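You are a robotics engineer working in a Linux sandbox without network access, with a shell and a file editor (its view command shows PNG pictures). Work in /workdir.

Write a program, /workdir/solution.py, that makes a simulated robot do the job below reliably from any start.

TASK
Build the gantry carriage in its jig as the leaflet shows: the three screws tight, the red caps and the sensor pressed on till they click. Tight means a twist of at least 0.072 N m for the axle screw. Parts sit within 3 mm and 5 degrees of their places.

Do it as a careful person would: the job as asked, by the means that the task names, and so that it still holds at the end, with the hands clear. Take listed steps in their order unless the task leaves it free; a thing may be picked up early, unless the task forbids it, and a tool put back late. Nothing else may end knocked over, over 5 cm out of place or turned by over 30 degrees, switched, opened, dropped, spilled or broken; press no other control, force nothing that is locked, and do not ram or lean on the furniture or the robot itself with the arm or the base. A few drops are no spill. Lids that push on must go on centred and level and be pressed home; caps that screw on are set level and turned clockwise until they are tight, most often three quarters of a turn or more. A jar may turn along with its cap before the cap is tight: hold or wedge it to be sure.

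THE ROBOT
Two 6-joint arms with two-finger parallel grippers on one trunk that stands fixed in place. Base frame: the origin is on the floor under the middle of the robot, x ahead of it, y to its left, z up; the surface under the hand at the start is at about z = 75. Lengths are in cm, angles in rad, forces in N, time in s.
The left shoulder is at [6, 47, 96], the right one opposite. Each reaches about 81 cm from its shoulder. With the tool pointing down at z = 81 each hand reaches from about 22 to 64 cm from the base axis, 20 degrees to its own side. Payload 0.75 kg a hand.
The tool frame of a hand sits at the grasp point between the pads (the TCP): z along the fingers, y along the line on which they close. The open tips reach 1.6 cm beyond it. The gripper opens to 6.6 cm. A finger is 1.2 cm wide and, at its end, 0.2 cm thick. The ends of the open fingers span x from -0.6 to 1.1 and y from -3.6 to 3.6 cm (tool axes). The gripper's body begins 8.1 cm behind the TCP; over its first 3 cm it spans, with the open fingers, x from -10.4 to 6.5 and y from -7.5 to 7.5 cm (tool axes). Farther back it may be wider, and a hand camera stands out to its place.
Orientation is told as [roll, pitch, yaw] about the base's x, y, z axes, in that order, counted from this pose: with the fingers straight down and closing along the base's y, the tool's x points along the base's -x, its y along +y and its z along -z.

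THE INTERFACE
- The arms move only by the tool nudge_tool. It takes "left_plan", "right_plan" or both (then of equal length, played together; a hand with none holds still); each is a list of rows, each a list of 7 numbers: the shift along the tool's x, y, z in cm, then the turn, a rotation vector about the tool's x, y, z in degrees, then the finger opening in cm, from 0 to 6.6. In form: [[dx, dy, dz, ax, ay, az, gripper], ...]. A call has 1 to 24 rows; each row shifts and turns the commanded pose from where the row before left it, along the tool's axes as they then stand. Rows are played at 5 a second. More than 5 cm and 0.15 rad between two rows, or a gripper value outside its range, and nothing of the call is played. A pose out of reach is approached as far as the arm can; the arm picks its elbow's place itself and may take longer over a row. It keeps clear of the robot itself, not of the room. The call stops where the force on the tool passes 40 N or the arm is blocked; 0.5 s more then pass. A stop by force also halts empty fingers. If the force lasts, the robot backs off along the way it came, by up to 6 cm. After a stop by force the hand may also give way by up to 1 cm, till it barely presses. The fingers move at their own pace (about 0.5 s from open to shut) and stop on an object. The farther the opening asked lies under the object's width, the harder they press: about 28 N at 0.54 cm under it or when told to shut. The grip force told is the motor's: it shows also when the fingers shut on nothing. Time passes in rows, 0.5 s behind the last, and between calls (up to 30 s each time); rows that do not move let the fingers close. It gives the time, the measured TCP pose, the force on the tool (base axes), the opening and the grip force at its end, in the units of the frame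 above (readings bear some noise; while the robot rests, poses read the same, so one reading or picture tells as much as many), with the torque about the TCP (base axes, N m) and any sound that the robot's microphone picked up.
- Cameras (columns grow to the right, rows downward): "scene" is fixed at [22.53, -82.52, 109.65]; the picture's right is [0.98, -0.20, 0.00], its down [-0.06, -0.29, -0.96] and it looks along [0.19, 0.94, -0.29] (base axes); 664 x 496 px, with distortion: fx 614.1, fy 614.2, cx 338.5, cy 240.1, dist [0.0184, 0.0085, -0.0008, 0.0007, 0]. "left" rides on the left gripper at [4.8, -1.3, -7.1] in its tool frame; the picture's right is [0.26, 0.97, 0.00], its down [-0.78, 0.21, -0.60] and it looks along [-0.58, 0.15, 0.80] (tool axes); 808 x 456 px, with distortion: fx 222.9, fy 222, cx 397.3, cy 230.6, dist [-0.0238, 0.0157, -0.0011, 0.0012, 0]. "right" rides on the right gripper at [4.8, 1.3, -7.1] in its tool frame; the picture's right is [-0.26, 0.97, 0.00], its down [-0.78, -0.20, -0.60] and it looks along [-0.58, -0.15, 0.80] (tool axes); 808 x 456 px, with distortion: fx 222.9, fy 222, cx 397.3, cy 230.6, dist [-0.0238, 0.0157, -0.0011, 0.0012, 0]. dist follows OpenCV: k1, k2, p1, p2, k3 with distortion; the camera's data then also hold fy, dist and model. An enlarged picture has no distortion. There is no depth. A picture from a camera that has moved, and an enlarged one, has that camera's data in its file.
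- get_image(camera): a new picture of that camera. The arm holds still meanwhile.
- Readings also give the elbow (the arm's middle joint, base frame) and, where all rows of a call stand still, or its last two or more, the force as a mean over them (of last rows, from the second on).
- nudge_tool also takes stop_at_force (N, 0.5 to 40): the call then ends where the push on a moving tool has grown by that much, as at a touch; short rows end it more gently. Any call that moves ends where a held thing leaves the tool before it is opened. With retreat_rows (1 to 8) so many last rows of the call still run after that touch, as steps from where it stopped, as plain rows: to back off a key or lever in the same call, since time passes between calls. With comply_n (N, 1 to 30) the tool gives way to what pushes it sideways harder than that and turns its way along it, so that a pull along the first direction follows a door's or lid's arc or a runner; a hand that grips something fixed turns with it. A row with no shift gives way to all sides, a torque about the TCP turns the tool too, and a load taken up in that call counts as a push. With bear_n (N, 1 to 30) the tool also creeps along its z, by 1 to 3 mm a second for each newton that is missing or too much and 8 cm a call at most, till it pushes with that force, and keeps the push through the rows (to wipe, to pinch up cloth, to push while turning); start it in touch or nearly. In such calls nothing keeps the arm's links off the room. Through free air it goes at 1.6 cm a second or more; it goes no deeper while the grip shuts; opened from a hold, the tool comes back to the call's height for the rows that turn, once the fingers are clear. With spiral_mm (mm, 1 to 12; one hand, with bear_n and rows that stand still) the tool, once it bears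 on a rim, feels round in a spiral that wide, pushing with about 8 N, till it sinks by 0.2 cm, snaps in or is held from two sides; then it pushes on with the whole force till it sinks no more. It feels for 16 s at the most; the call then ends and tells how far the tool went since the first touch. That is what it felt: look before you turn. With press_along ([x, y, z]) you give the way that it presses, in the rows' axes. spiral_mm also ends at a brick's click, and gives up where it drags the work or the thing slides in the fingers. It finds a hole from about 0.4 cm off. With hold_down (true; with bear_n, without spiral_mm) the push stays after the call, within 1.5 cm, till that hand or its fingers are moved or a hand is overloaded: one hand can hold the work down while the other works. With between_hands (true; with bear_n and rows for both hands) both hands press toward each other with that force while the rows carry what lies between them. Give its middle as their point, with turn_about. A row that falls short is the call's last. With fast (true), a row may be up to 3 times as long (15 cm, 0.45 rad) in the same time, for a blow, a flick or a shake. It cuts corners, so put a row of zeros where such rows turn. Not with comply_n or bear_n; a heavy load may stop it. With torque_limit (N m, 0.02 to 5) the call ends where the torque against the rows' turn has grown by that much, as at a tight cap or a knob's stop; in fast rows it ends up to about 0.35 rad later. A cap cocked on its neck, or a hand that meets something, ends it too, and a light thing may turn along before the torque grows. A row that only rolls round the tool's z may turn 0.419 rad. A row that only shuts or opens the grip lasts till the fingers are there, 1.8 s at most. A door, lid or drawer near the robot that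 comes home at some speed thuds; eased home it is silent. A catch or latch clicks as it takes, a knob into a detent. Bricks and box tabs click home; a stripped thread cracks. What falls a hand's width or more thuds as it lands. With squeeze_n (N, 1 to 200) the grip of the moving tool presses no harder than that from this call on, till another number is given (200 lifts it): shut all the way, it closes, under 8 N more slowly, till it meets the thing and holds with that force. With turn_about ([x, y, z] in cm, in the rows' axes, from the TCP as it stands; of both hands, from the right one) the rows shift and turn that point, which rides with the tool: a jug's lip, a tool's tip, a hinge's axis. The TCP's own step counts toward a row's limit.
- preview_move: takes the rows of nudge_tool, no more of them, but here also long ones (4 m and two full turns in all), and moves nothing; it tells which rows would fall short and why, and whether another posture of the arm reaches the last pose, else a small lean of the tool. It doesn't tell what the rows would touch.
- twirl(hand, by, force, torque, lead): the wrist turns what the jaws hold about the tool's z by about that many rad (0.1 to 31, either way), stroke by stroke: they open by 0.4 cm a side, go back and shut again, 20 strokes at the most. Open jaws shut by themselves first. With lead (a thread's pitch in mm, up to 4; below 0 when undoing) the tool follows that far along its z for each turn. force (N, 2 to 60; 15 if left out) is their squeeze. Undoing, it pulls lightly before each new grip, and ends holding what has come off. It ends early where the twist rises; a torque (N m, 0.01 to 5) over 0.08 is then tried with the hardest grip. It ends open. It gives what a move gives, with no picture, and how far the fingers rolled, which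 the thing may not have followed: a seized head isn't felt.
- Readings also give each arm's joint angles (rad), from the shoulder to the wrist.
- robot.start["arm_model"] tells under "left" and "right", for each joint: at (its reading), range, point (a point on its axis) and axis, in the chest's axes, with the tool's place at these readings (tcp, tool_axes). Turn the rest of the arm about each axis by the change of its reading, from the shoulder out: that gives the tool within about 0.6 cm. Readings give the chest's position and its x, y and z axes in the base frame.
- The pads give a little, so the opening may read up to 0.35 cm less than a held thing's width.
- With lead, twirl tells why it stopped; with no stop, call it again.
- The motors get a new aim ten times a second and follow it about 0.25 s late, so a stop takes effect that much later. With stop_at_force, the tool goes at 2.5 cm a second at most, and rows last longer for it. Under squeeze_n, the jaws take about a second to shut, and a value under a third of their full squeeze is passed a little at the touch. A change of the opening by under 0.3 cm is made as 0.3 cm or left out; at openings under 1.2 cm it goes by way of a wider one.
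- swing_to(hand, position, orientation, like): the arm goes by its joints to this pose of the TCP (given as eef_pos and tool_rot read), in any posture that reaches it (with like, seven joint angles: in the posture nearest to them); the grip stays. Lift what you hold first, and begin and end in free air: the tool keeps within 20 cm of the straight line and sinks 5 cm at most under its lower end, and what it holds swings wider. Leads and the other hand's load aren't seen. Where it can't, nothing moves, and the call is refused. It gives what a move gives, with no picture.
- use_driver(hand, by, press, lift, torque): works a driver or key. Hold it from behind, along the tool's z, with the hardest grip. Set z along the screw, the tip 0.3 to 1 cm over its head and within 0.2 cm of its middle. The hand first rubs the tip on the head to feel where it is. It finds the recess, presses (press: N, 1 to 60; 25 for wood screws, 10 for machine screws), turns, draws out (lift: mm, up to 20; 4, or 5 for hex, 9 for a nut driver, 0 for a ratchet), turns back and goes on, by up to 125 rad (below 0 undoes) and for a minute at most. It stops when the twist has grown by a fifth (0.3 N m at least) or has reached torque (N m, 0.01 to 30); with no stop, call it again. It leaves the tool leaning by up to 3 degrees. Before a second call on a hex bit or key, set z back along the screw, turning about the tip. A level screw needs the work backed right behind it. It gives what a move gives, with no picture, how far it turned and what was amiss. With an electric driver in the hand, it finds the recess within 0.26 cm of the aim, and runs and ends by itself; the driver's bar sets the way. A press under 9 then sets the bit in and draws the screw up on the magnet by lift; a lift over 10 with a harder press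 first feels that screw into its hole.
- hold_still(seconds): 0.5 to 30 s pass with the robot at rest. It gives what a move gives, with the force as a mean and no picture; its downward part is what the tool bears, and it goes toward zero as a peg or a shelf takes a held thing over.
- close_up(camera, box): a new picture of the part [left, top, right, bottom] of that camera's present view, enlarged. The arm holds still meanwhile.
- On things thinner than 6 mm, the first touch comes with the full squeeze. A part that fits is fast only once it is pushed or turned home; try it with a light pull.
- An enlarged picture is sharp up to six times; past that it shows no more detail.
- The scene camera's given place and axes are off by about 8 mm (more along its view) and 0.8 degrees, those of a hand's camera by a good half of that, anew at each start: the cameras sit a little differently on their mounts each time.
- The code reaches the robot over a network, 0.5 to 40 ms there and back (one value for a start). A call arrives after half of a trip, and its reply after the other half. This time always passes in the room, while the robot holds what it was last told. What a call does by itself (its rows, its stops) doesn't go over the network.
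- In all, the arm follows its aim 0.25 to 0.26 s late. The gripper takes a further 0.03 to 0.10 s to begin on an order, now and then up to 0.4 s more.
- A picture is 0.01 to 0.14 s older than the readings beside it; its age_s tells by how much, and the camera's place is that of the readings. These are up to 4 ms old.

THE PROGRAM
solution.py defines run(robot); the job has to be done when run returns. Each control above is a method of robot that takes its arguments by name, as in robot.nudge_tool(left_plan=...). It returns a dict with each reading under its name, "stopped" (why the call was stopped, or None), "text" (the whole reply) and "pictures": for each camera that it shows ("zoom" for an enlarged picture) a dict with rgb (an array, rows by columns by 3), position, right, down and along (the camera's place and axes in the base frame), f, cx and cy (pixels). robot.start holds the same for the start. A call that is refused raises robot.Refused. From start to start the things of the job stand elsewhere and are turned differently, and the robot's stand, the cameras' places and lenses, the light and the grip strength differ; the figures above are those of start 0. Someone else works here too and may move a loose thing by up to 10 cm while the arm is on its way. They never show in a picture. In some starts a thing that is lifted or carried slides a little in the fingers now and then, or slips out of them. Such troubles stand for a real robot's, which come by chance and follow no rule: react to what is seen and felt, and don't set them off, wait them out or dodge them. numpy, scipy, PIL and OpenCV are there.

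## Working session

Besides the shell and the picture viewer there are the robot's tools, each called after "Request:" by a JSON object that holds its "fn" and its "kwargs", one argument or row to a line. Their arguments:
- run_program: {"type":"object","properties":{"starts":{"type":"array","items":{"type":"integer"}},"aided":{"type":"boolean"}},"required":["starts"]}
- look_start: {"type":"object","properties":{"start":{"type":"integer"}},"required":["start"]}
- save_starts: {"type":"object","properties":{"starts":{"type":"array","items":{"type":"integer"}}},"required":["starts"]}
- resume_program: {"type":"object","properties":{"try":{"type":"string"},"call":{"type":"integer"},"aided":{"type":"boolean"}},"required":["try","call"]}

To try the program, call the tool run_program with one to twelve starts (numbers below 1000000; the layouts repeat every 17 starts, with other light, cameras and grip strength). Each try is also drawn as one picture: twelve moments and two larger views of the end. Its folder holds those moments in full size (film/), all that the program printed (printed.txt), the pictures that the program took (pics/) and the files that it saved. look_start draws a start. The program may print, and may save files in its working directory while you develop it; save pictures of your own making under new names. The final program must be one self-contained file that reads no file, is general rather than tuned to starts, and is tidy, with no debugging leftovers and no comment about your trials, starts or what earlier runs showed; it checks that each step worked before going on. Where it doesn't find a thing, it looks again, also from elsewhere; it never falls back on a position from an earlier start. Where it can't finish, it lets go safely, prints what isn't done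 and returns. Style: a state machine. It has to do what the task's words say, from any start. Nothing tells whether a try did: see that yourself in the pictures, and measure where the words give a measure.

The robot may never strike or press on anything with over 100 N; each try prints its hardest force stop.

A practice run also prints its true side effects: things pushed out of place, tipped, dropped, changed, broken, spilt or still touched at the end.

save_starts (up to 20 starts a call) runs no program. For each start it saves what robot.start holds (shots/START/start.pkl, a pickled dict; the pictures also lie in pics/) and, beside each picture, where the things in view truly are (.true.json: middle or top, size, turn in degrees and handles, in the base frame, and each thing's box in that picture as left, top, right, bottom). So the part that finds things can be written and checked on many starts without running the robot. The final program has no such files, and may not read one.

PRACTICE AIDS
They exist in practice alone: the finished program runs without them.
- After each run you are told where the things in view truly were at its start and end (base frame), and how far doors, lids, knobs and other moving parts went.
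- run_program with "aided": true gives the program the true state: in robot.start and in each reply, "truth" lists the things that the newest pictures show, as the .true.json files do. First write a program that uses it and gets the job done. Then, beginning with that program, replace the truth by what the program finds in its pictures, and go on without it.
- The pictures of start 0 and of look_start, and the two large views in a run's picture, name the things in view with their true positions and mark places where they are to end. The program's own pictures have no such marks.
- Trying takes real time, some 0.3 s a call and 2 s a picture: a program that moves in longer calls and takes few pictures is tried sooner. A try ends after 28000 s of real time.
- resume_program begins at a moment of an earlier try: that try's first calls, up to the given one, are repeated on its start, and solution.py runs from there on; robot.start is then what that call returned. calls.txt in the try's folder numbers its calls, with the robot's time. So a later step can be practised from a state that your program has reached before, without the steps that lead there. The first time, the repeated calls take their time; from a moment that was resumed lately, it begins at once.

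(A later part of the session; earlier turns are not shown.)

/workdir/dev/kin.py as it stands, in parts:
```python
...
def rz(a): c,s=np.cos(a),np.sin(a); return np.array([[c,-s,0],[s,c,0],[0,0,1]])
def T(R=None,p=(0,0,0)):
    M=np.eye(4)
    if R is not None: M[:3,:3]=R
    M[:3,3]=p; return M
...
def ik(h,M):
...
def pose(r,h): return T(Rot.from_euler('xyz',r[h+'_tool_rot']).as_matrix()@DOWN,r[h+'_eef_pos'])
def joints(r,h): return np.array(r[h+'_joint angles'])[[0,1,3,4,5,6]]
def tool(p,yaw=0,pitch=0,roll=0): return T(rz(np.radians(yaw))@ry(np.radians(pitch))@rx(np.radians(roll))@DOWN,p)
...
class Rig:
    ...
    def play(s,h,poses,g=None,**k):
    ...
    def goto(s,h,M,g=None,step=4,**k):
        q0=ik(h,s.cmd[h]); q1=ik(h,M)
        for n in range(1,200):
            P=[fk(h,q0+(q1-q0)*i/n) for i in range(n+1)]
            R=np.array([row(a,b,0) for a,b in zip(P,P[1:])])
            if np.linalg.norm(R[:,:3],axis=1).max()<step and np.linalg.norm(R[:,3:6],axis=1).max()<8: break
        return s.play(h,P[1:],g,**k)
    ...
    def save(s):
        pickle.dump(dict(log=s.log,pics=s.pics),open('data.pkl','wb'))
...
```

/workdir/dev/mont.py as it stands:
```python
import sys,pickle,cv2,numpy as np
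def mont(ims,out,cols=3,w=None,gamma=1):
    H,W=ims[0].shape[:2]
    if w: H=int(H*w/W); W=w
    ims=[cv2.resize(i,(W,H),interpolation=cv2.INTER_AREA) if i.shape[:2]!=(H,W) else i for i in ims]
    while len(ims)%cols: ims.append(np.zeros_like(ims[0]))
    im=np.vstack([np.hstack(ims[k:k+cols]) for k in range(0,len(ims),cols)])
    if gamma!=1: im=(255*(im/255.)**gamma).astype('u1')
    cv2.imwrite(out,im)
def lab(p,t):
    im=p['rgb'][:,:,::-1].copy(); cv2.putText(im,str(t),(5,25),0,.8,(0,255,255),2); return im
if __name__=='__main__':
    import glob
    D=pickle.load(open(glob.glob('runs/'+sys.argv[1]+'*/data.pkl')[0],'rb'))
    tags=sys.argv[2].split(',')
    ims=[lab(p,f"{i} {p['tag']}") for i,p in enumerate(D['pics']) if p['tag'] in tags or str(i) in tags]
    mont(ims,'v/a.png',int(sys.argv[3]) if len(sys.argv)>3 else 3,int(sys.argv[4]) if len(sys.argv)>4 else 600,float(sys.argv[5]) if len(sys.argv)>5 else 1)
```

View /workdir/v/a.png

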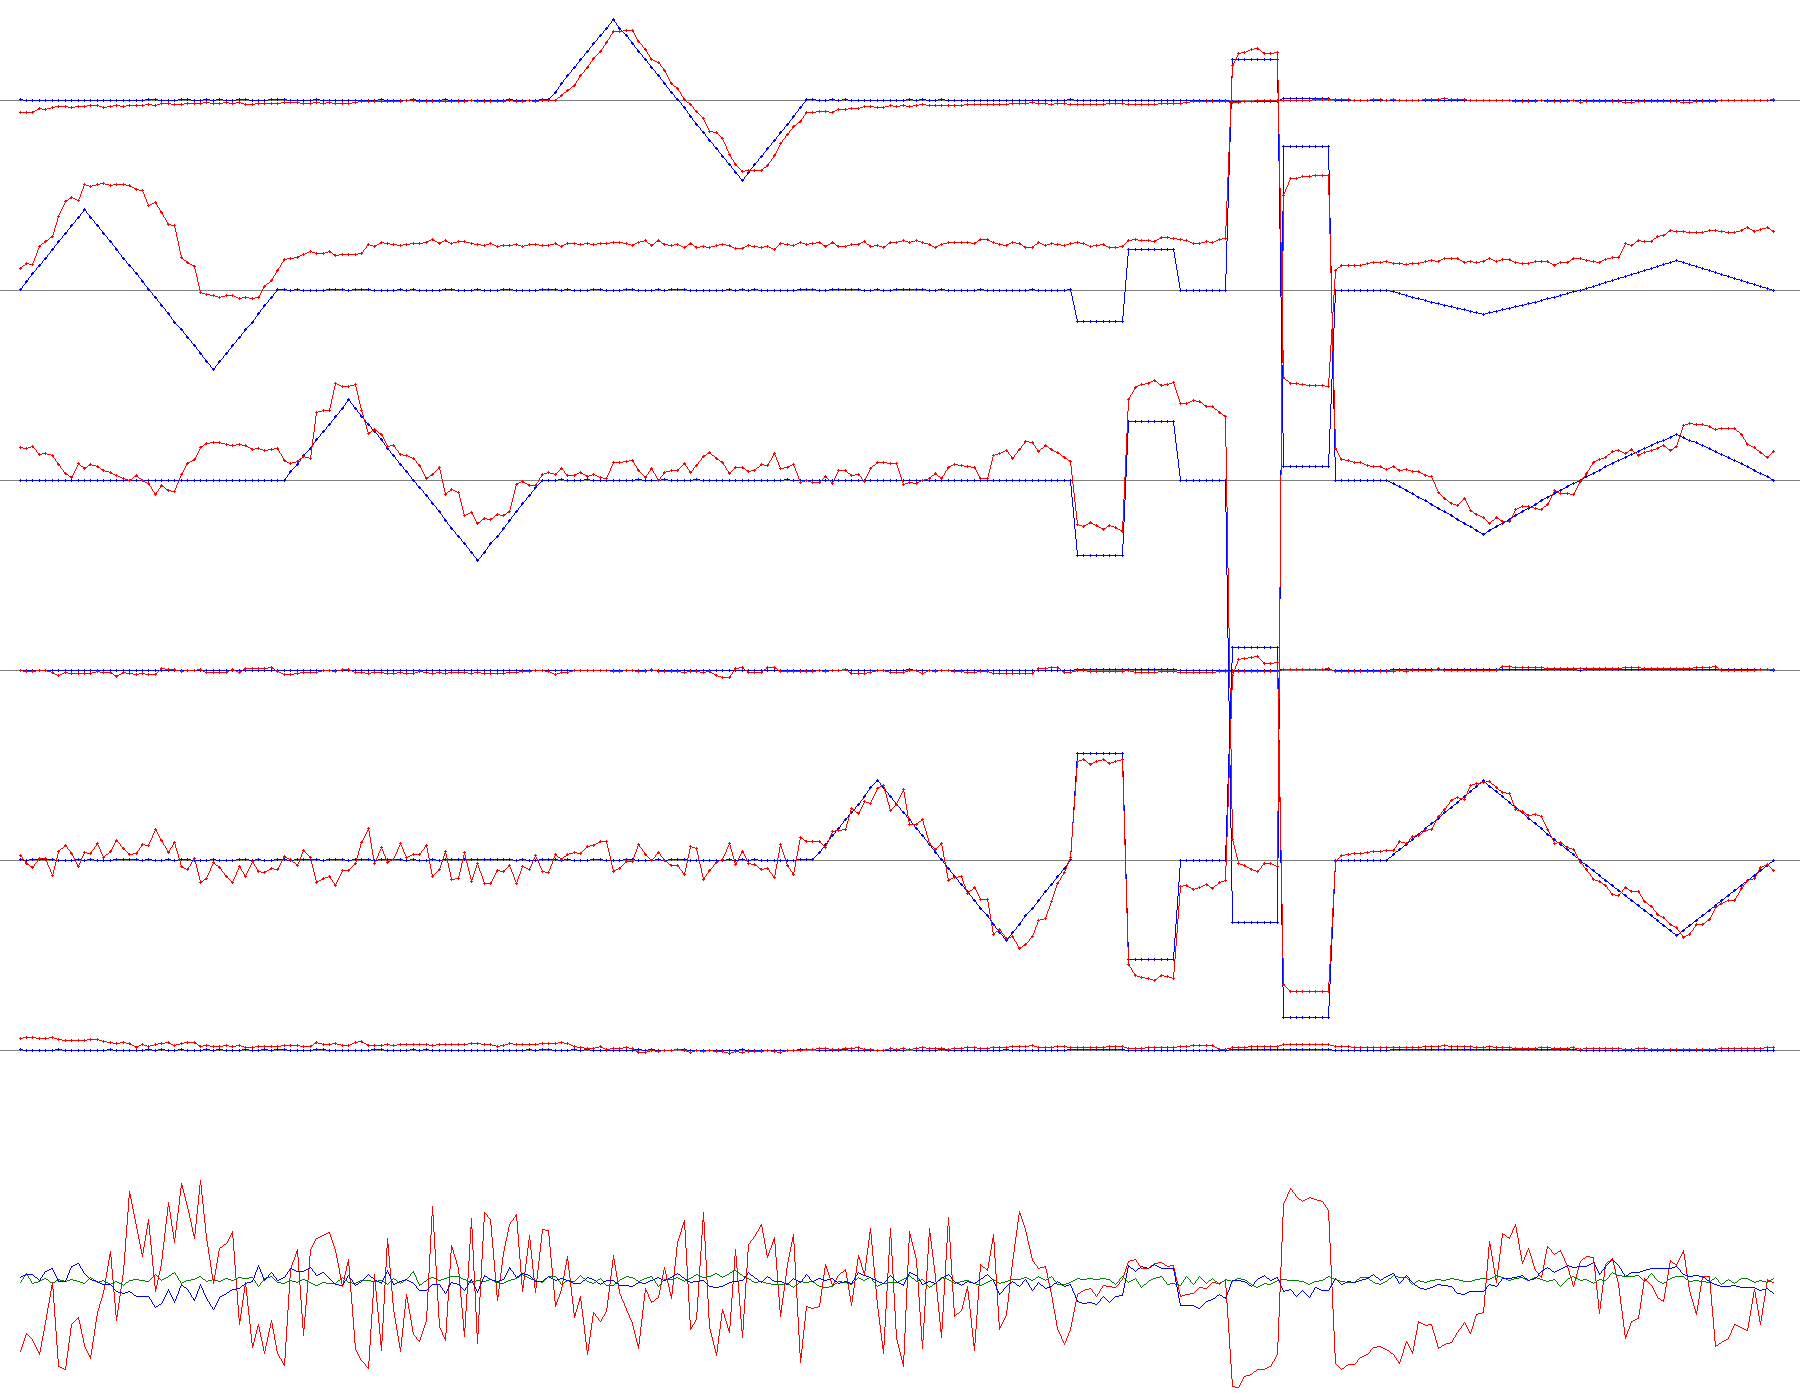

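```bash
cd /workdir; cat > dev/an4.py <<'EOF'
from kin import *
np.set_printoptions(precision=1,suppress=True,linewidth=250,sign=' ')
D=pickle.load(open('runs/008_start0/data.pkl','rb')); L=D['log']; h='right'
for k in list(range(82,112))+list(range(164,273)):
    _,A,r=L[k]; M=pose(r,h); q=ik(h,M); qc=ik(h,A); Z=rz(-q[0])
    print(k,r['time_s'],'res',(q-qc)*1e3,'jr',(joints(r,h)-qc)[[1,2,4]]*1e3,'F',Z@r[h+'_contact_force'],'cart',Z@(M[:3,3]-A[:3,3])*10, 'z',A[2,3].round(1))
EOF
python3 dev/an4.py
```

```text
82 64.0 res [-0.4 22.1  3.5 -0.5 -6.1  3. ] jr [25.   0.1 -4.1] F [ 8.3  0.5  0.6] cart [ -2.   -0.3 -12.8] z 86.0
83 64.7 res [-4.1 23.   2.7 -2.   2.9  3.3] jr [ 25.    2.1   2.9] F [-4.4  0.5 -0.1] cart [ -3.7  -2.6 -12.7] z 86.0
84 65.4 res [-5.7 21.6  5.7 -1.   0.3  3.7] jr [ 25.    0.1   2.9] F [-1.6 -0.7  0.2] cart [ -3.8  -3.2 -12.8] z 86.0
85 66.1 res [-7.3 23.5  2.1 -1.1  2.9  3.1] jr [ 25.    0.1   2.9] F [ 3.8 -0.1 -0.1] cart [ -3.6  -4.1 -12.8] z 86.0
86 66.9 res [-8.5 23.3  2.2 -0.3  4.   1.9] jr [ 25.    0.1   3.9] F [-6.3 -0.3 -0.5] cart [ -3.8  -4.6 -12.7] z 86.0
87 67.6 res [-8.  22.6  3.7 -0.4  3.3  1.5] jr [ 25.    0.1   3.9] F [-2.8  0.7 -0.5] cart [ -3.9  -4.3 -12.7] z 86.0
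88 68.3 res [-7.5 23.2  1.8 -0.4  6.6  0.9] jr [25.  -0.9  7.9] F [-12.3  -0.3   0.4] cart [ -4.2  -4.  -12.4] z 86.0
89 69.0 res [-7.5 22.5  2.9 -0.3  7.1  0.9] jr [25.  -0.9  9.9] F [-5.4 -0.6  0.1] cart [ -4.5  -4.  -12.3] z 86.0
90 69.7 res [-7.6 23.3  1.2 -0.1  9.   1.8] jr [25.  -0.9  9.9] F [-6.9  0.3 -0.8] cart [ -4.5  -4.  -12.2] z 86.0
91 70.4 res [-7.2 23.2  1.  -0.5  9.3  0.2] jr [25.  -0.9 10.9] F [-5.2 -0.9 -0.1] cart [ -4.5  -3.9 -12.1] z 86.0
92 71.1 res [-5.8 23.9  8.6 -0.7 -5.9  0.6] jr [25.   6.1 -4.1] F [ 4.1 -1.  -0.1] cart [ -3.6  -3.2 -15. ] z 86.0
93 71.9 res [-1.7 23.7  8.8 -0.6 -4.   0.6] jr [25.   6.1 -3.1] F [-2.2 -0.1 -0.9] cart [ -4.   -1.  -14.9] z 86.0
94 72.6 res [ 2.7 23.   9.3 -0.4 -0.7  1. ] jr [ 25.    6.1   0.9] F [-5.   0.6 -0.9] cart [ -4.7   1.3 -14.5] z 86.0
95 73.3 res [ 6.6 22.5  9.9 -0.4 -0.9  0.9] jr [ 25.    6.1   0.9] F [-7.2  0.5 -1.1] cart [ -4.7   3.4 -14.4] z 86.0
96 74.0 res [ 5.2 23.9  4.8 -0.7  7.8 -1.3] jr [ 25.    4.1   9.9] F [-11.3  -0.2  -0.4] cart [ -5.3   2.6 -13.5] z 86.0
97 74.7 res [ 5.5 24.6  1.4 -0.9  2.6 -1. ] jr [ 25.    0.1   2.9] F [-1.5  0.3 -0.5] cart [ -3.5   2.7 -13.2] z 86.0
98 75.4 res [ 4.2 22.1  5.7  0.2 -0.3 -0.3] jr [ 25.    0.1   2.9] F [-3.8  0.6 -0.1] cart [ -3.7   2.3 -13.1] z 86.0
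99 76.1 res [ 6.8 24.6 -0.1 -0.9  4.  -0.8] jr [ 25.    0.1   2.9] F [-2.9 -1.1  0.4] cart [ -3.4   3.4 -12.8] z 86.0
100 76.9 res [ 6.5 22.9  3.7 -0.8 -0.1 -0.1] jr [ 25.    0.1   0.9] F [ 2.   0.1  0. ] cart [ -3.4   3.3 -13. ] z 86.0
101 77.6 res [ 4.1 22.5  4.9 -1.  -2.8 -0.5] jr [25.   0.1 -1.1] F [-3.1  0.2  0.4] cart [ -3.1   2.  -13.2] z 86.0
102 78.3 res [ 5.7 22.8  4.6 -0.9 -2.9  0.2] jr [25.   2.1 -1.1] F [ 6.2  0.4  1.1] cart [ -3.    2.8 -13.3] z 86.0
103 79.0 res [ 4.3 21.2  8.4 -1.  -7.1 -0.2] jr [25.   2.1 -3.1] F [10.  -0.2  0.3] cart [ -3.    2.1 -13.6] z 86.0
104 79.7 res [ 5.5 23.3  3.5 -0.7  6.7 -1. ] jr [ 25.    2.1   5.9] F [-8.3  0.3 -0.4] cart [ -4.7   2.8 -12.9] z 86.0
105 80.5 res [ 6.2 21.4  7.3 -0.5  5.8 -0.4] jr [ 25.    2.1   9.9] F [-6.6  1.  -0.3] cart [ -5.3   3.2 -12.9] z 86.0
106 81.2 res [ 6.7 21.6 11.8 -1.1 -9.9 -0.9] jr [25.   7.1 -6.1] F [ 11.3   0.5   0. ] cart [ -3.4   3.3 -14.8] z 86.0
107 82.0 res [ 4.2 21.1 13.7 -0.8 -5.3 -0.4] jr [25.   9.1 -3.1] F [-8.   0.6 -1.1] cart [ -4.7   2.1 -14.8] z 86.0
108 82.7 res [ 7.7 22.1 10.7 -2.8 -1.2 -0.8] jr [ 25.    7.1   0.9] F [-12.6   1.   -1.2] cart [ -4.8   3.5 -14.4] z 86.0
109 83.4 res [ 8.7 22.6  9.  -3.8  0.1 -0.9] jr [ 23.    7.1   0.9] F [-4.9  0.5 -1.1] cart [ -4.7   3.8 -14.2] z 86.0
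110 84.1 res [ 5.  22.1  3.2 -3.8  8.4 -1.6] jr [ 23.    0.1   9.9] F [-8.7  1.1 -0.4] cart [ -4.8   1.9 -12.1] z 86.0
111 84.8 res [ 3.9 20.8  6.1  1.  -2.4 -0.7] jr [ 23.    0.1   0.9] F [ 5.1  1.6 -0.3] cart [ -3.3   2.2 -12.6] z 86.0
164 122.9 res [-2.1 39.3 15.2 -0.5 -4.   1. ] jr [40.7 11.8 -2.4] F [-2.4  0.2 -3.5] cart [ -6.5  -1.2 -24.7] z 88.0
165 123.6 res [-2.1 38.9 14.6 -0.5 -3.   1. ] jr [40.7 11.8 -2.4] F [-1.8  0.2 -3.9] cart [ -6.5  -1.2 -24.3] z 88.0
166 124.3 res [-2.1 37.4 16.6 -0.6 -5.4  1. ] jr [40.7 11.8 -2.4] F [-1.5  0.3 -3.8] cart [ -6.4  -1.2 -24.1] z 88.0
167 125.0 res [-2.2 37.9 14.9 -0.6 -4.3  1. ] jr [40.7 11.8 -2.4] F [-2.8  0.1 -4.1] cart [ -6.2  -1.3 -23.9] z 88.0
168 125.7 res [-2.2 38.5 13.2 -0.6 -3.1  1. ] jr [40.7  9.8 -2.4] F [-0.9  0.3 -2.7] cart [ -6.1  -1.3 -23.7] z 88.0
169 126.4 res [-2.  36.9 14.9 -0.6 -5.2  1.2] jr [40.7  9.8 -2.4] F [-1.1  0.1 -3.8] cart [ -5.9  -1.2 -23.4] z 88.0
170 127.2 res [-1.8 37.1 13.7 -0.6 -4.3  1.3] jr [38.7  9.8 -2.4] F [-1.3 -0.8 -2.7] cart [ -5.8  -1.1 -23.2] z 88.0
171 127.9 res [-1.9 37.7 12.  -0.6 -3.1  1.3] jr [38.7  9.8 -2.4] F [ 0.1  0.6 -2.6] cart [ -5.7  -1.1 -23. ] z 88.0
172 128.6 res [-2.4  4.4 10.9 -0.2 -2.8  1.1] jr [ 6.8  7.7 -0.5] F [ 3.  -0.5  2.5] cart [-2.9 -1.3 -5.2] z 84.0
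173 129.3 res [-2.2  4.9 16.6 -1.1 -8.   1.3] jr [ 6.8 14.7 -7.5] F [ 3.5  0.3  1.4] cart [-3.5 -1.4 -7.1] z 84.0
174 130.0 res [-2.2  4.4 18.1 -1.1 -9.   1.3] jr [ 6.8 14.7 -7.5] F [ 1.9 -1.3  2.2] cart [-3.6 -1.4 -7.3] z 84.0
175 130.7 res [-2.1  4.4 18.9 -1.1 -9.8  1.5] jr [ 6.8 14.7 -7.5] F [ 1.9 -0.2  1.9] cart [-3.7 -1.3 -7.5] z 84.0
176 131.4 res [ -2.    3.8  20.3  -1.1 -10.6   1.5] jr [ 6.8 14.7 -7.5] F [ 2.8  0.3  2.6] cart [-3.8 -1.3 -7.6] z 84.0
177 132.2 res [-1.9  6.  17.8 -1.  -8.3  1.6] jr [ 6.8 14.7 -7.5] F [ 2.9  0.6  1.9] cart [-3.9 -1.2 -8. ] z 84.0
178 132.9 res [-1.8  5.8 18.5 -1.  -8.8  1.7] jr [ 6.8 16.7 -7.5] F [ 2.3 -0.7  2. ] cart [-3.9 -1.1 -8.1] z 84.0
179 133.6 res [-1.9  5.7 19.4 -1.  -9.6  1.6] jr [ 8.8 16.7 -7.5] F [ 2.4 -0.5  2. ] cart [-4.  -1.2 -8.3] z 84.0
180 134.3 res [ -1.6  25.4  38.3  -1.3 -13.    1.5] jr [ 29.   35.1 -11.1] F [-2.8 -0.9 -4.2] cart [-10.1  -1.1 -23.5] z 86.0
181 135.0 res [ -1.4  24.7  38.5  -1.3 -12.6   1.6] jr [ 29.   34.1 -11.1] F [-2.3  0.6 -4.3] cart [-10.2  -1.  -23.2] z 86.0
182 135.7 res [ -0.9  23.2  40.   -1.3 -14.6   2.1] jr [ 27.   34.1 -11.1] F [-2.2 -0.8 -4.3] cart [-10.   -0.8 -22.9] z 86.0
183 136.4 res [ -0.8  23.4  39.   -1.3 -13.8   2.3] jr [ 27.   34.1 -11.1] F [-1.2  0.6 -4.8] cart [ -9.9  -0.7 -22.7] z 86.0
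184 137.2 res [ -0.8  24.1  36.6  -1.3 -12.1   2.3] jr [ 27.   32.1 -11.1] F [-1.4 -0.6 -3.5] cart [ -9.7  -0.6 -22.4] z 86.0
185 137.9 res [ -0.7  24.   36.9  -1.3 -14.3   2.4] jr [ 27.   32.1 -11.1] F [-0.4  0.2 -3.3] cart [ -9.4  -0.6 -22.5] z 86.0
186 138.6 res [ -0.9  25.4  33.7  -0.8 -11.5   0.2] jr [ 27.   32.1 -10.1] F [-0.5 -0.8 -2.4] cart [ -9.2  -0.6 -22.3] z 86.0
187 139.3 res [ -0.7  25.9  31.9  -0.7 -10.3   0.4] jr [ 27.   32.1 -10.1] F [-0.1  0.1 -3.1] cart [ -9.1  -0.5 -22.1] z 86.0
188 140.1 res [ -0.4  -2.9  41.6  -0.7 -14.1   0.9] jr [ 1.  35.5 -9.4] F [-17.8  -0.3   0. ] cart [-6.2 -0.3 -9.8] z 86.0
189 140.8 res [-0.4  3.1 29.7 -0.6 -6.3  0.9] jr [ 6.  26.5 -4.4] F [-17.9   0.3   0. ] cart [-5.7 -0.3 -9.7] z 86.0
190 141.5 res [-0.3  3.7 28.6 -0.6 -5.8  1.1] jr [ 6.  24.5 -4.4] F [-16.    0.   -0.3] cart [-5.6 -0.3 -9.7] z 86.0
191 142.2 res [ 0.2  5.  26.7 -0.5 -5.2  1.5] jr [ 6.  24.5 -4.4] F [-15.7  -0.7  -1.1] cart [-5.4  0.  -9.9] z 86.0
192 143.0 res [ 0.3  5.6 25.6 -0.5 -4.6  1.6] jr [ 6.  24.5 -4.4] F [-14.8  -1.2   0.1] cart [-5.3  0.1 -9.9] z 86.0
193 143.7 res [ 0.4  3.3 29.4 -0.5 -8.2  1.7] jr [ 6.  24.5 -4.4] F [-14.8  -0.5   0.7] cart [-5.3  0.1 -9.8] z 86.0
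194 144.4 res [ 0.4  3.3 29.4 -0.5 -8.2  1.7] jr [ 6.  22.5 -4.4] F [-14.4  -0.7   0. ] cart [-5.3  0.1 -9.8] z 86.0
195 145.1 res [ 0.5  3.8 28.4 -0.5 -7.7  1.8] jr [ 6.  22.5 -4.4] F [-12.5  -0.1   0.4] cart [-5.2  0.2 -9.8] z 86.0
196 145.8 res [ -1.   44.8 -24.8   0.2  16.5   2.4] jr [ 47.4 -28.9  19.5] F [12.6  0.1 -1.9] cart [ -1.3  -0.5 -15.9] z 86.0
197 146.5 res [ -0.8  41.7 -16.1   0.3  13.    2.5] jr [ 43.4 -17.9  12.5] F [15.2 -0.2 -1.6] cart [ -2.6  -0.4 -16.6] z 86.0
198 147.2 res [ -0.8  41.7 -16.1   0.3  13.    2.5] jr [ 42.4 -17.9  12.5] F [13.9 -0.1 -2.8] cart [ -2.6  -0.4 -16.6] z 86.0
199 148.0 res [ -0.8  40.9 -15.1   0.3  12.7   2.5] jr [ 42.4 -16.9  12.5] F [13.2 -0.2 -1.7] cart [ -2.8  -0.3 -16.5] z 86.0
200 148.7 res [ -0.8  40.8 -15.2   0.3  12.9   2.5] jr [ 42.4 -16.9  12.5] F [13.8 -0.8 -2.9] cart [ -2.8  -0.3 -16.4] z 86.0
201 149.4 res [ -0.7  40.6 -14.7   0.3  12.7   2.7] jr [ 42.4 -16.9  12.5] F [13.4 -0.3 -1.3] cart [ -2.8  -0.3 -16.4] z 86.0
202 150.1 res [ -0.7  40.4 -14.9   0.3  12.9   2.7] jr [ 42.4 -16.9  12.5] F [13.  -0.1 -1.8] cart [ -2.8  -0.3 -16.3] z 86.0
203 150.8 res [ -0.5  40.1 -14.5   0.4  12.9   2.8] jr [ 42.4 -16.9  12.5] F [11.6  0.5 -1.8] cart [ -2.9  -0.2 -16.2] z 86.0
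204 151.5 res [ 0.2  9.8 15.5 -0.6 -0.8  1.6] jr [ 13.   11.1   2.9] F [-14.    0.1   0.3] cart [-4.8 -0.  -9.2] z 86.0
205 152.2 res [ 0.2 12.  10.3 -0.6  2.2  1.6] jr [ 15.    6.1   5.9] F [-14.9  -0.3  -0.7] cart [-4.3 -0.  -8.9] z 86.0
206 153.0 res [ 0.3 12.4  9.5 -0.5  2.6  1.8] jr [ 15.    6.1   5.9] F [-14.1  -0.5  -0.2] cart [-4.2  0.1 -8.9] z 86.0
207 153.7 res [-0.1 12.4  8.8 -0.6  3.2  1.4] jr [ 15.    6.1   5.9] F [-14.1  -0.3  -0.4] cart [-4.2 -0.2 -8.7] z 86.0
208 154.4 res [-0.1 12.4  8.8 -0.6  3.2  1.4] jr [ 15.    4.1   5.9] F [-12.9   0.3  -0.1] cart [-4.2 -0.2 -8.7] z 86.0
209 155.1 res [-0.1 13.1  7.5 -0.6  3.9  1.4] jr [ 15.    4.1   5.9] F [-12.4   0.3   0.3] cart [-4.  -0.2 -8.7] z 86.0
210 155.8 res [ 0.  13.5  6.7 -0.6  4.3  1.5] jr [ 16.    4.1   5.9] F [-11.3  -0.4   0.9] cart [-3.9 -0.1 -8.7] z 86.0
211 156.5 res [ 0.  13.5  6.7 -0.6  4.3  1.5] jr [ 16.    4.1   5.9] F [-11.   -0.8   0. ] cart [-3.9 -0.1 -8.7] z 86.0
212 157.2 res [-0.  14.2  5.4 -0.6  4.9  1.4] jr [ 16.    2.1   5.9] F [-11.5  -0.3   0.6] cart [-3.8 -0.1 -8.7] z 86.0
213 158.0 res [ 0.  14.3  8.3 -0.6  1.9  1.4] jr [ 16.9   3.8   5.4] F [-12.4   0.7   1.1] cart [-3.9 -0.1 -9.6] z 86.1
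214 158.7 res [-0.1 15.1  8.2 -0.5  4.2  1.4] jr [ 17.8   3.5   5.8] F [-13.9   0.4  -0.5] cart [-4.4 -0.1 -9.9] z 86.2
215 159.4 res [-0.1 15.6 10.4 -0.5  0.4  1.3] jr [ 18.7   5.2   3.2] F [-10.3   0.4   0.7] cart [ -4.3  -0.1 -10.9] z 86.3
216 160.1 res [-0.1 16.9 11.2 -0.4  1.4  1.3] jr [ 19.5   6.9   4.6] F [-12.2  -0.8  -0.4] cart [ -4.8  -0.2 -11.7] z 86.4
217 160.8 res [-0.1 17.6 12.8 -0.4 -0.9  1.2] jr [ 20.4   7.7   2. ] F [-6.9 -0.2 -1.2] cart [ -4.8  -0.2 -12.6] z 86.5
218 161.5 res [ 0.3 19.7 12.9 -0.2 -1.   1.6] jr [ 21.2   9.5   1.4] F [-7.6 -0.4 -1.5] cart [ -5.    0.1 -13.7] z 86.6
219 162.2 res [ 0.1 20.7 13.9 -0.3 -3.1  1.5] jr [22.  11.3 -1.3] F [-7.4 -0.1 -1.3] cart [ -4.9   0.  -14.6] z 86.7
220 163.0 res [  0.2  21.1   7.6   0.7   0.8   1.6] jr [ 22.9   4.1   4.1] F [-11.5   0.2  -0.8] cart [ -4.1   0.3 -13. ] z 86.8
221 163.7 res [ 0.6 23.2  6.8 -0.2  1.5  2. ] jr [ 23.7   3.9   1.4] F [-10.8  -0.1  -0.9] cart [ -4.2   0.3 -13.9] z 86.9
222 164.4 res [ 0.2 24.   5.9 -0.2  3.6  1.6] jr [ 24.5   3.8   3.8] F [-10.4   0.3  -1.1] cart [ -4.5   0.1 -14. ] z 87.0
223 165.1 res [ 0.3 24.9  7.  -0.1  2.6  1.6] jr [ 25.2   4.7   3.1] F [-8.8  0.1 -2.2] cart [ -4.6   0.1 -14.8] z 87.1
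224 165.8 res [ 0.2 23.6 12.1 -0.1 -1.3  1.5] jr [ 26.    6.6   2.4] F [-7.2 -0.2 -2.4] cart [ -5.    0.1 -15.6] z 87.2
225 166.7 res [-0.1 25.1  8.3 -0.1  3.2  1.3] jr [ 26.8   4.6   4.7] F [-9.  -0.3 -1.9] cart [ -5.   -0.1 -15.2] z 87.3
226 167.4 res [-0.1 25.1  8.3 -0.2  1.1  1.2] jr [ 27.5   3.5   4. ] F [-5.7  0.  -1.9] cart [ -4.6  -0.1 -15.3] z 87.4
227 168.2 res [-0.2 26.5  8.7 -0.2 -0.7  1.2] jr [ 28.2   5.5   1.3] F [-5.4  0.3 -1.9] cart [ -4.4  -0.1 -16.2] z 87.5
228 168.9 res [-0.1 27.4  3.8 -0.2  2.3  1.2] jr [ 27.5   3.5   2. ] F [ 6.4  0.1 -0.7] cart [ -3.9  -0.1 -15.3] z 87.4
229 169.6 res [-0.3 24.8  4.8 -0.3  1.9  1.1] jr [ 26.8   1.6   4.7] F [-0.5  0.8 -1. ] cart [ -3.9  -0.2 -14.2] z 87.3
230 170.3 res [-0.2 25.4  0.9  1.5  2.2  1.2] jr [26.  -0.4  2.4] F [ 7.7  0.3  0.3] cart [ -3.    0.2 -13.5] z 87.2
231 171.0 res [-0.2 24.7 -0.9  1.5  4.6  1.3] jr [25.2 -2.3  5.1] F [ 7.  -0.1  0.2] cart [ -3.    0.2 -12.6] z 87.1
232 171.7 res [-0.9 22.1  3.2  1.2 -0.9  0.6] jr [24.5 -1.2  2.8] F [ 9.3  0.2  0.5] cart [ -2.7  -0.2 -12.5] z 87.0
233 172.4 res [-1.  21.1  2.4  1.2  0.9  0.5] jr [23.7 -3.1  3.4] F [ 2.8  0.4  0.8] cart [ -2.8  -0.3 -11.7] z 86.9
234 173.2 res [-0.9 20.1  0.9  1.1  1.4  0.6] jr [22.9 -4.9  4.1] F [ 5.2 -0.   0. ] cart [ -2.5  -0.2 -10.8] z 86.8
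235 173.9 res [-0.9 20.1 -2.1  1.1  4.4  0.6] jr [22.  -4.7  6.7] F [ 1.6  0.4  0.3] cart [-2.3 -0.3 -9.9] z 86.7
236 174.6 res [-0.3 19.7 -4.4  1.2  6.2  1.2] jr [21.2 -6.5  6.4] F [ 0.4  0.2  1.4] cart [-2.1  0.1 -9. ] z 86.6
237 175.3 res [-0.5 18.6 -3.6  1.   2.4  1. ] jr [20.4 -6.3  5. ] F [ 5.5 -0.3  2.1] cart [-1.4 -0.1 -8.8] z 86.5
238 176.0 res [-1.  15.7  1.8  0.8 -2.   0.5] jr [19.5 -5.1  2.6] F [ 4.3  0.1  1.2] cart [-1.6 -0.4 -8.8] z 86.4
239 176.7 res [-0.9 16.2 -1.7  0.8  0.9  0.6] jr [18.7 -6.8  3.2] F [ 4.9 -1.   1.7] cart [-1.4 -0.3 -8.1] z 86.3
240 177.4 res [-1.  15.6 -3.5  0.7  1.3  0.6] jr [17.8 -8.5  2.8] F [ 2.2  0.1  2.5] cart [-1.  -0.4 -7.3] z 86.2
241 178.2 res [-0.3 16.6 -5.7  0.8  2.5  1.3] jr [18.9 -8.2  3.4] F [-1.1  0.6  2.1] cart [-0.8  0.  -7.2] z 86.1
242 179.0 res [-1.2 15.7 -1.   0.7 -1.3  0.3] jr [18.  -4.9  0.9] F [ 3.1 -0.1  2.2] cart [-1.1 -0.5 -8.1] z 86.0
243 179.7 res [-0.7 13.9  1.6  0.8 -2.   0.8] jr [17.1 -2.6  1.5] F [ 3.9  0.1  2.3] cart [-1.5 -0.2 -7.8] z 85.9
244 180.4 res [-0.8 12.5  5.5  0.8 -4.6  0.7] jr [16.2 -1.2 -0.9] F [ 3.7 -0.6  3. ] cart [-1.8 -0.3 -8.2] z 85.8
245 181.1 res [-0.7 11.1  5.5  0.8 -3.2  0.8] jr [15.3 -2.8  1.6] F [-5.6  0.1  0.9] cart [-2.  -0.2 -7.4] z 85.7
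246 181.8 res [-0.9 11.4  4.7  0.7 -2.6  0.6] jr [14.3 -0.4  0.1] F [ 2.6 -0.1  2.2] cart [-1.9 -0.3 -7.3] z 85.6
247 182.5 res [-0.6 11.4  6.4  0.8 -4.3  0.9] jr [13.4  3.  -2.3] F [ 3.5  1.3  3.4] cart [-2.  -0.2 -7.8] z 85.5
248 183.2 res [-0.6 10.6  5.1  0.8 -2.3  0.9] jr [ 12.4   1.4   0.2] F [-0.7  0.8  2.5] cart [-2.  -0.2 -7. ] z 85.4
249 184.0 res [-1.1 16.6  2.   1.1  3.9  0.4] jr [18.4 -0.1  4.7] F [-9.8  0.6  0.6] cart [-3.1 -0.4 -9.1] z 85.3
250 184.7 res [-1.1 14.7  2.4  1.   4.3  0.4] jr [17.4 -1.6  7.2] F [-7.   0.6  1.3] cart [-3.1 -0.4 -8.2] z 85.2
251 185.4 res [-0.6 16.4 -1.9  1.1  6.9  0.9] jr [18.5 -3.1  7.7] F [-6.5  0.7  1.3] cart [-2.7 -0.1 -7.9] z 85.1
252 186.1 res [-0.5 14.9 -1.8  1.   4.4  1. ] jr [17.4 -4.6  7.2] F [ 0.3 -0.3  1.6] cart [-2.1 -0.1 -7.2] z 85.0
253 186.8 res [-0.9 13.5 -2.6  0.8  4.5  0.6] jr [16.4 -6.   5.7] F [-0.9  1.   1.9] cart [-1.8 -0.3 -6.3] z 84.9
254 187.5 res [-1.  15.4 -2.8  0.8  2.8  0.5] jr [18.4 -7.5  6.1] F [-2.9 -0.1  1.9] cart [-1.6 -0.4 -7.3] z 84.8
255 188.2 res [-0.8 14.6 -2.9  0.8  3.8  0.7] jr [17.4 -8.9  7.6] F [-3.7 -0.7  1.9] cart [-1.7 -0.3 -6.8] z 84.7
256 189.0 res [-0.9 16.2 -6.4  0.7  2.7  0.7] jr [16.3 -7.3  3. ] F [ 3.2  0.3  2. ] cart [-0.8 -0.3 -6.8] z 84.6
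257 189.7 res [-0.8 14.7 -6.2  0.7  4.   0.7] jr [15.3 -8.7  5.5] F [ 2.4  0.6  2.2] cart [-0.9 -0.3 -6. ] z 84.5
258 190.4 res [-1.  15.3  5.8  0.9 -3.7  0.4] jr [16.3  1.7 -1. ] F [ 4.9  0.6  1. ] cart [-2.6 -0.4 -9.7] z 84.6
259 191.1 res [-1.1 15.9  8.3  1.  -4.8  0.3] jr [19.4  3.1 -1.4] F [-1.7 -0.2  0.6] cart [ -3.1  -0.4 -10.7] z 84.7
260 191.8 res [-0.8 17.3  9.   1.2 -1.9  0.6] jr [20.4  4.5 -0.9] F [-5.7 -0.1  0.7] cart [ -4.   -0.2 -11.5] z 84.8
261 192.5 res [-0.8 18.4 10.5  1.2 -4.4  0.6] jr [21.4  6.  -3.3] F [ 0.6 -0.3  0.6] cart [ -4.   -0.2 -12.5] z 84.9
262 193.2 res [-0.8 20.  11.   1.3 -4.5  0.6] jr [22.4  7.4 -3.8] F [ 0.6 -0.4 -0.3] cart [ -4.3  -0.1 -13.5] z 85.0
263 194.0 res [-0.9 21.3 11.   1.5 -0.8  0.4] jr [23.5  8.9 -1.3] F [-11.1   0.5  -0.8] cart [ -5.2  -0.2 -14. ] z 85.1
264 194.7 res [-0.2 21.7 13.2 -0.3 -1.3  1.1] jr [ 24.4  10.4   0.2] F [-10.4  -0.7  -1. ] cart [ -5.7  -0.2 -14.8] z 85.2
265 195.4 res [-0.3 22.4 14.7 -0.2 -2.6  1. ] jr [25.4  9.9 -0.3] F [-9.8  0.1 -1.1] cart [ -5.9  -0.2 -15.6] z 85.3
266 196.1 res [-0.3 23.2 16.2 -0.2 -4.9  1. ] jr [26.4 11.4 -2.8] F [-7.4 -0.5 -0.9] cart [ -5.9  -0.2 -16.5] z 85.4
267 196.8 res [-0.4 25.2 14.7 -0.1 -1.3  0.9] jr [27.4 12.  -0.3] F [-8.   0.2 -1.2] cart [ -6.4  -0.2 -17. ] z 85.5
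268 197.5 res [-0.3 27.5 11.2 -0.  -0.2  1. ] jr [ 28.3  11.6   0.1] F [-8.5  0.2 -1.3] cart [ -5.9  -0.1 -17.3] z 85.6
269 198.2 res [-0.4 26.5 11.4 -0.2 -1.4  0.9] jr [29.3  8.2 -0.4] F [-1.6 -0.5 -1.2] cart [ -5.6  -0.3 -16.9] z 85.7
270 199.0 res [-0.4 28.3 10.6  0.   1.6  0.9] jr [ 30.2   9.8   2.1] F [-7.4 -0.1 -1.7] cart [ -6.2  -0.2 -17.5] z 85.8
271 199.7 res [-0.  30.3  9.8  0.1  0.4  1.2] jr [31.1  9.4 -0.5] F [ 0.1 -0.4 -1.4] cart [ -5.9  -0.  -18.4] z 85.9
272 200.4 res [ 0.1 29.4 14.2  0.  -5.2  1.4] jr [32.  11.1 -3.1] F [-0.4  0.2 -2.2] cart [ -5.8   0.1 -19.3] z 86.0
```

```bash
cd /workdir; cat > solution.py <<'EOF'
import sys; sys.path.insert(0,'/workdir/dev')
from kin import *
np.set_printoptions(precision=1,suppress=True,linewidth=250)
def run(robot):
    g=Rig(robot)
    g.goto('left',tool([25,40,108],0))
    h='right'
    for P,pitch in (([38,-5,86],10),([33,-15,86],-10)):
        yaw=np.degrees(np.arctan2(P[1]+47,P[0]-6)); M=tool(P,yaw,pitch); q0=ik(h,M)
        def reset():
            g.r=robot.swing_to(hand=h,position=P,orientation=[0,float(np.radians(pitch)),float(np.radians(yaw))]); g.cmd[h]=M
        def test(name,f,n=14,**k):
            reset(); E=[]
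            for i in range(n):
                g.play(h,f(i),**k); E.append(np.r_[(ik(h,pose(g.r,h))-ik(h,g.cmd[h]))*1e3,(rz(-q0[0])@g.r[h+'_contact_force'])[0]])
            E=np.array(E); print(name,'e',E[:,4],'sd',E.std(0),'t',g.r['time_s'])
        Y=lambda s:M@T(None,[0,s,0])
        test('y .2',lambda i:[Y(.2*(i%2))])
        test('y .02',lambda i:[Y(.02*(i%2))])
        test('y 1',lambda i:[Y(1*(i%2))])
        test('y 1 +3 zero',lambda i:[Y(1*(i%2))]*4)
        test('y 1 in 5',lambda i:[Y(k/5 if i%2 else 1-k/5) for k in range(1,6)])
        test('y 1 +tiny',lambda i:[Y(1*(i%2)+k*.01) for k in range(6)])
        test('roll 1',lambda i:[M@T(rz(.02*(i%2)))])
        if pitch>0:
            test('y 1 stop',lambda i:[Y(1*(i%2))],stop_at_force=40)
            test('y 1 comply',lambda i:[Y(1*(i%2))],comply_n=30)
            test('y 1 fast',lambda i:[Y(1*(i%2))],fast=True)
    g.save()
EOF
```

```text
(no output)
```

Request:
{"fn": "run_program", "kwargs": {
  "starts": [0],
  "aided": true
}}

```text
start 0: the program ran to its end; ended at 257 s after 256 calls; force stops 0; side effects: none; picture: runs/009_start0/film.png
truly, at the start (base frame, cm): round spacer middle [55.0, -5.9, 75.5], turned -25.0 degrees; round spacer middle [23.6, 1.4, 75.5], turned 62.0 degrees; hexagon spacer middle [45.6, 23.1, 75.5], turned 127.0 degrees; round spacer middle [52.0, 10.8, 75.5], turned 9.0 degrees; round spacer middle [37.6, 21.7, 75.5], turned -128.0 degrees; hexagon spacer middle [37.7, 13.6, 75.5], turned -111.0 degrees; guide wheel middle [56.5, -0.2, 75.5], turned 72.0 degrees; guide wheel middle [54.5, 32.7, 75.5], turned 161.0 degrees; guide wheel middle [34.5, 42.1, 75.5], turned 52.0 degrees; tool plate middle [28.4, 22.1, 76.6], turned -91.0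 degrees; belt idler middle [32.5, -26.4, 75.7], turned -123.0 degrees; belt idler middle [36.9, -11.9, 75.7], turned 161.0 degrees; axle screw middle [49.8, -12.3, 75.3], turned -17.0 degrees; axle screw middle [31.9, -10.8, 75.3], turned 104.0 degrees; axle screw middle [27.5, -23.8, 75.3], turned -41.0 degrees; idler cap middle [46.5, 17.0, 75.5], turned 5.0 degrees
truly, at the end (base frame, cm): round spacer middle [55.0, -5.9, 75.5], turned -25.0 degrees; round spacer middle [23.6, 1.4, 75.5], turned 62.0 degrees; hexagon spacer middle [45.6, 23.1, 75.5], turned 127.0 degrees; round spacer middle [52.0, 10.8, 75.5], turned 9.0 degrees; round spacer middle [37.6, 21.7, 75.5], turned -128.0 degrees; hexagon spacer middle [37.7, 13.6, 75.5], turned -111.0 degrees; guide wheel middle [56.5, -0.2, 75.5], turned 72.0 degrees; guide wheel middle [54.5, 32.7, 75.5], turned 161.0 degrees; guide wheel middle [34.5, 42.1, 75.5], turned 52.0 degrees; tool plate middle [28.4, 22.1, 76.6], turned -91.0 degrees; belt idler middle [32.5, -26.4, 75.7], turned -123.0 degrees; belt idler middle [36.9, -11.9, 75.7], turned 161.0 degrees; axle screw middle [49.8, -12.3, 75.3], turned -17.0 degrees; axle screw middle [31.9, -10.8, 75.3], turned 104.0 degrees; axle screw middle [27.5, -23.8, 75.3], turned -41.0 degrees; idler cap middle [46.5, 17.0, 75.5], turned 5.0 degrees
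y .2 e [-2.1  1.2 -5.7 -2.4 -2.2 -1.6  0.4  0.7  0.7 -1.1 -0.8 -0.5 -1.6 -1.6] sd [1.9 2.3 3.3 0.4 1.7 2.  4.6] t 13.7
y .02 e [-1.4 -1.7 -2.  -2.  -0.4 -0.4 -0.4  4.5  5.3  5.7  5.7  6.4 -0.9 -1.2] sd [0.2 0.7 1.8 0.1 3.3 0.2 5.3] t 24.4
y 1 e [-2.3 -1.8 -2.5 -3.   0.2 -6.7 -2.3 -4.8 -3.5 -3.8 -2.6 -3.5  0.8  0.2] sd [6.2 0.8 2.2 1.2 1.9 6.3 5.2] t 35.3
y 1 +3 zero e [ -2.6  -2.6   0.6  -1.9  -8.   -7.4 -11.3  -6.7  -6.7  -5.6  -0.2   2.7   4.3   5.5] sd [6.  0.8 4.2 1.4 4.8 6.4 8. ] t 54.4
y 1 in 5 e [ 0.3  1.3 -2.4  3.  -7.1 -3.7 -4.2 -4.  -0.7 -3.  -3.9 -2.5 -0.4 -4.3] sd [6.1 0.5 3.7 1.2 2.6 6.1 6. ] t 76.4
y 1 +tiny e [-5.5 -2.7 -9.  -6.6 -3.9 -2.1 -3.6 -2.8 -1.7 -3.7 -3.7 -3.6 -2.3 -2.1] sd [5.2 0.9 2.3 1.3 1.9 5.6 4.4] t 101.1
roll 1 e [-0.9 -3.9 -6.2 -2.6 -2.9 -4.  -4.1 -5.9  2.3  1.1  0.9 -4.3 -4.5  9.4] sd [1.3 0.6 2.6 1.1 4.  8.  6.2] t 112.0
y 1 stop e [ 2.2  6.1  5.4  4.4  4.2  3.4  3.6  0.  -0.8 -0.8  6.1  5.8  4.8 -1.3] sd [6.1 0.8 3.4 1.3 2.6 6.6 6.2] t 125.3
y 1 comply e [2.  5.1 4.3 3.8 4.6 4.6 4.6 4.3 4.2 5.  1.5 0.9 5.3 4.9] sd [6.4 0.7 1.3 1.5 1.4 6.3 2.6] t 136.1
y 1 fast e [ 4.2  2.4 -3.3  0.3 -0.3 -2.3  1.5  3.1  4.2  9.   6.3  5.   4.1  5.5] sd [6.7 0.9 3.4 1.4 3.3 6.5 5.9] t 146.8
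y .2 e [5.5 4.5 4.3 4.6 4.5 2.2 1.4 1.4 2.7 0.4 0.3 1.7 1.4 1.4] sd [2.7 1.3 1.5 0.6 1.7 3.1 2.1] t 158.7
y .02 e [4.1 3.9 3.9 4.  3.9 3.9 3.7 4.  3.8 3.8 4.  3.9 3.9 4.4] sd [0.5 0.6 0.6 0.1 0.2 0.6 1.1] t 169.4
y 1 e [ 4.4  4.4 -0.  -1.  -0.9 -2.5 -1.2  3.2  0.6  5.9  3.   3.2  4.   3.3] sd [5.9 0.6 1.3 2.9 2.5 7.1 2.4] t 180.2
y 1 +3 zero e [ 0.3  1.1  3.9  4.5  4.7  2.8  2.5  2.   1.4  1.8  2.4  3.   1.8 -0.1] sd [6.2 0.9 1.  3.  1.4 7.1 1.4] t 199.3
y 1 in 5 e [ 4.4  5.9  3.7  6.5  5.7  4.1  4.8  4.5  4.3  3.  -0.1  1.5  1.7  3.4] sd [6.9 0.7 0.8 2.9 1.8 6.6 2.1] t 221.3
y 1 +tiny e [4.2 2.4 4.  5.7 5.4 4.  0.4 2.1 2.  1.3 1.3 4.  4.4 1.6] sd [5.4 0.4 1.  2.6 1.6 5.4 1.6] t 246.0
roll 1 e [ 1.8 -3.  -0.7 -0.6  1.5 -1.   1.2  1.9  4.1 -0.3  5.2  0.   4.9  7. ] sd [0.9 0.4 0.6 1.9 2.7 7.2 1.8] t 257.0
```

```bash
cd /workdir; python3 dev/mont.py 007 0,1,5,7,8,11,12,13,23 3 660 0.7
```

```text
(no output)
```

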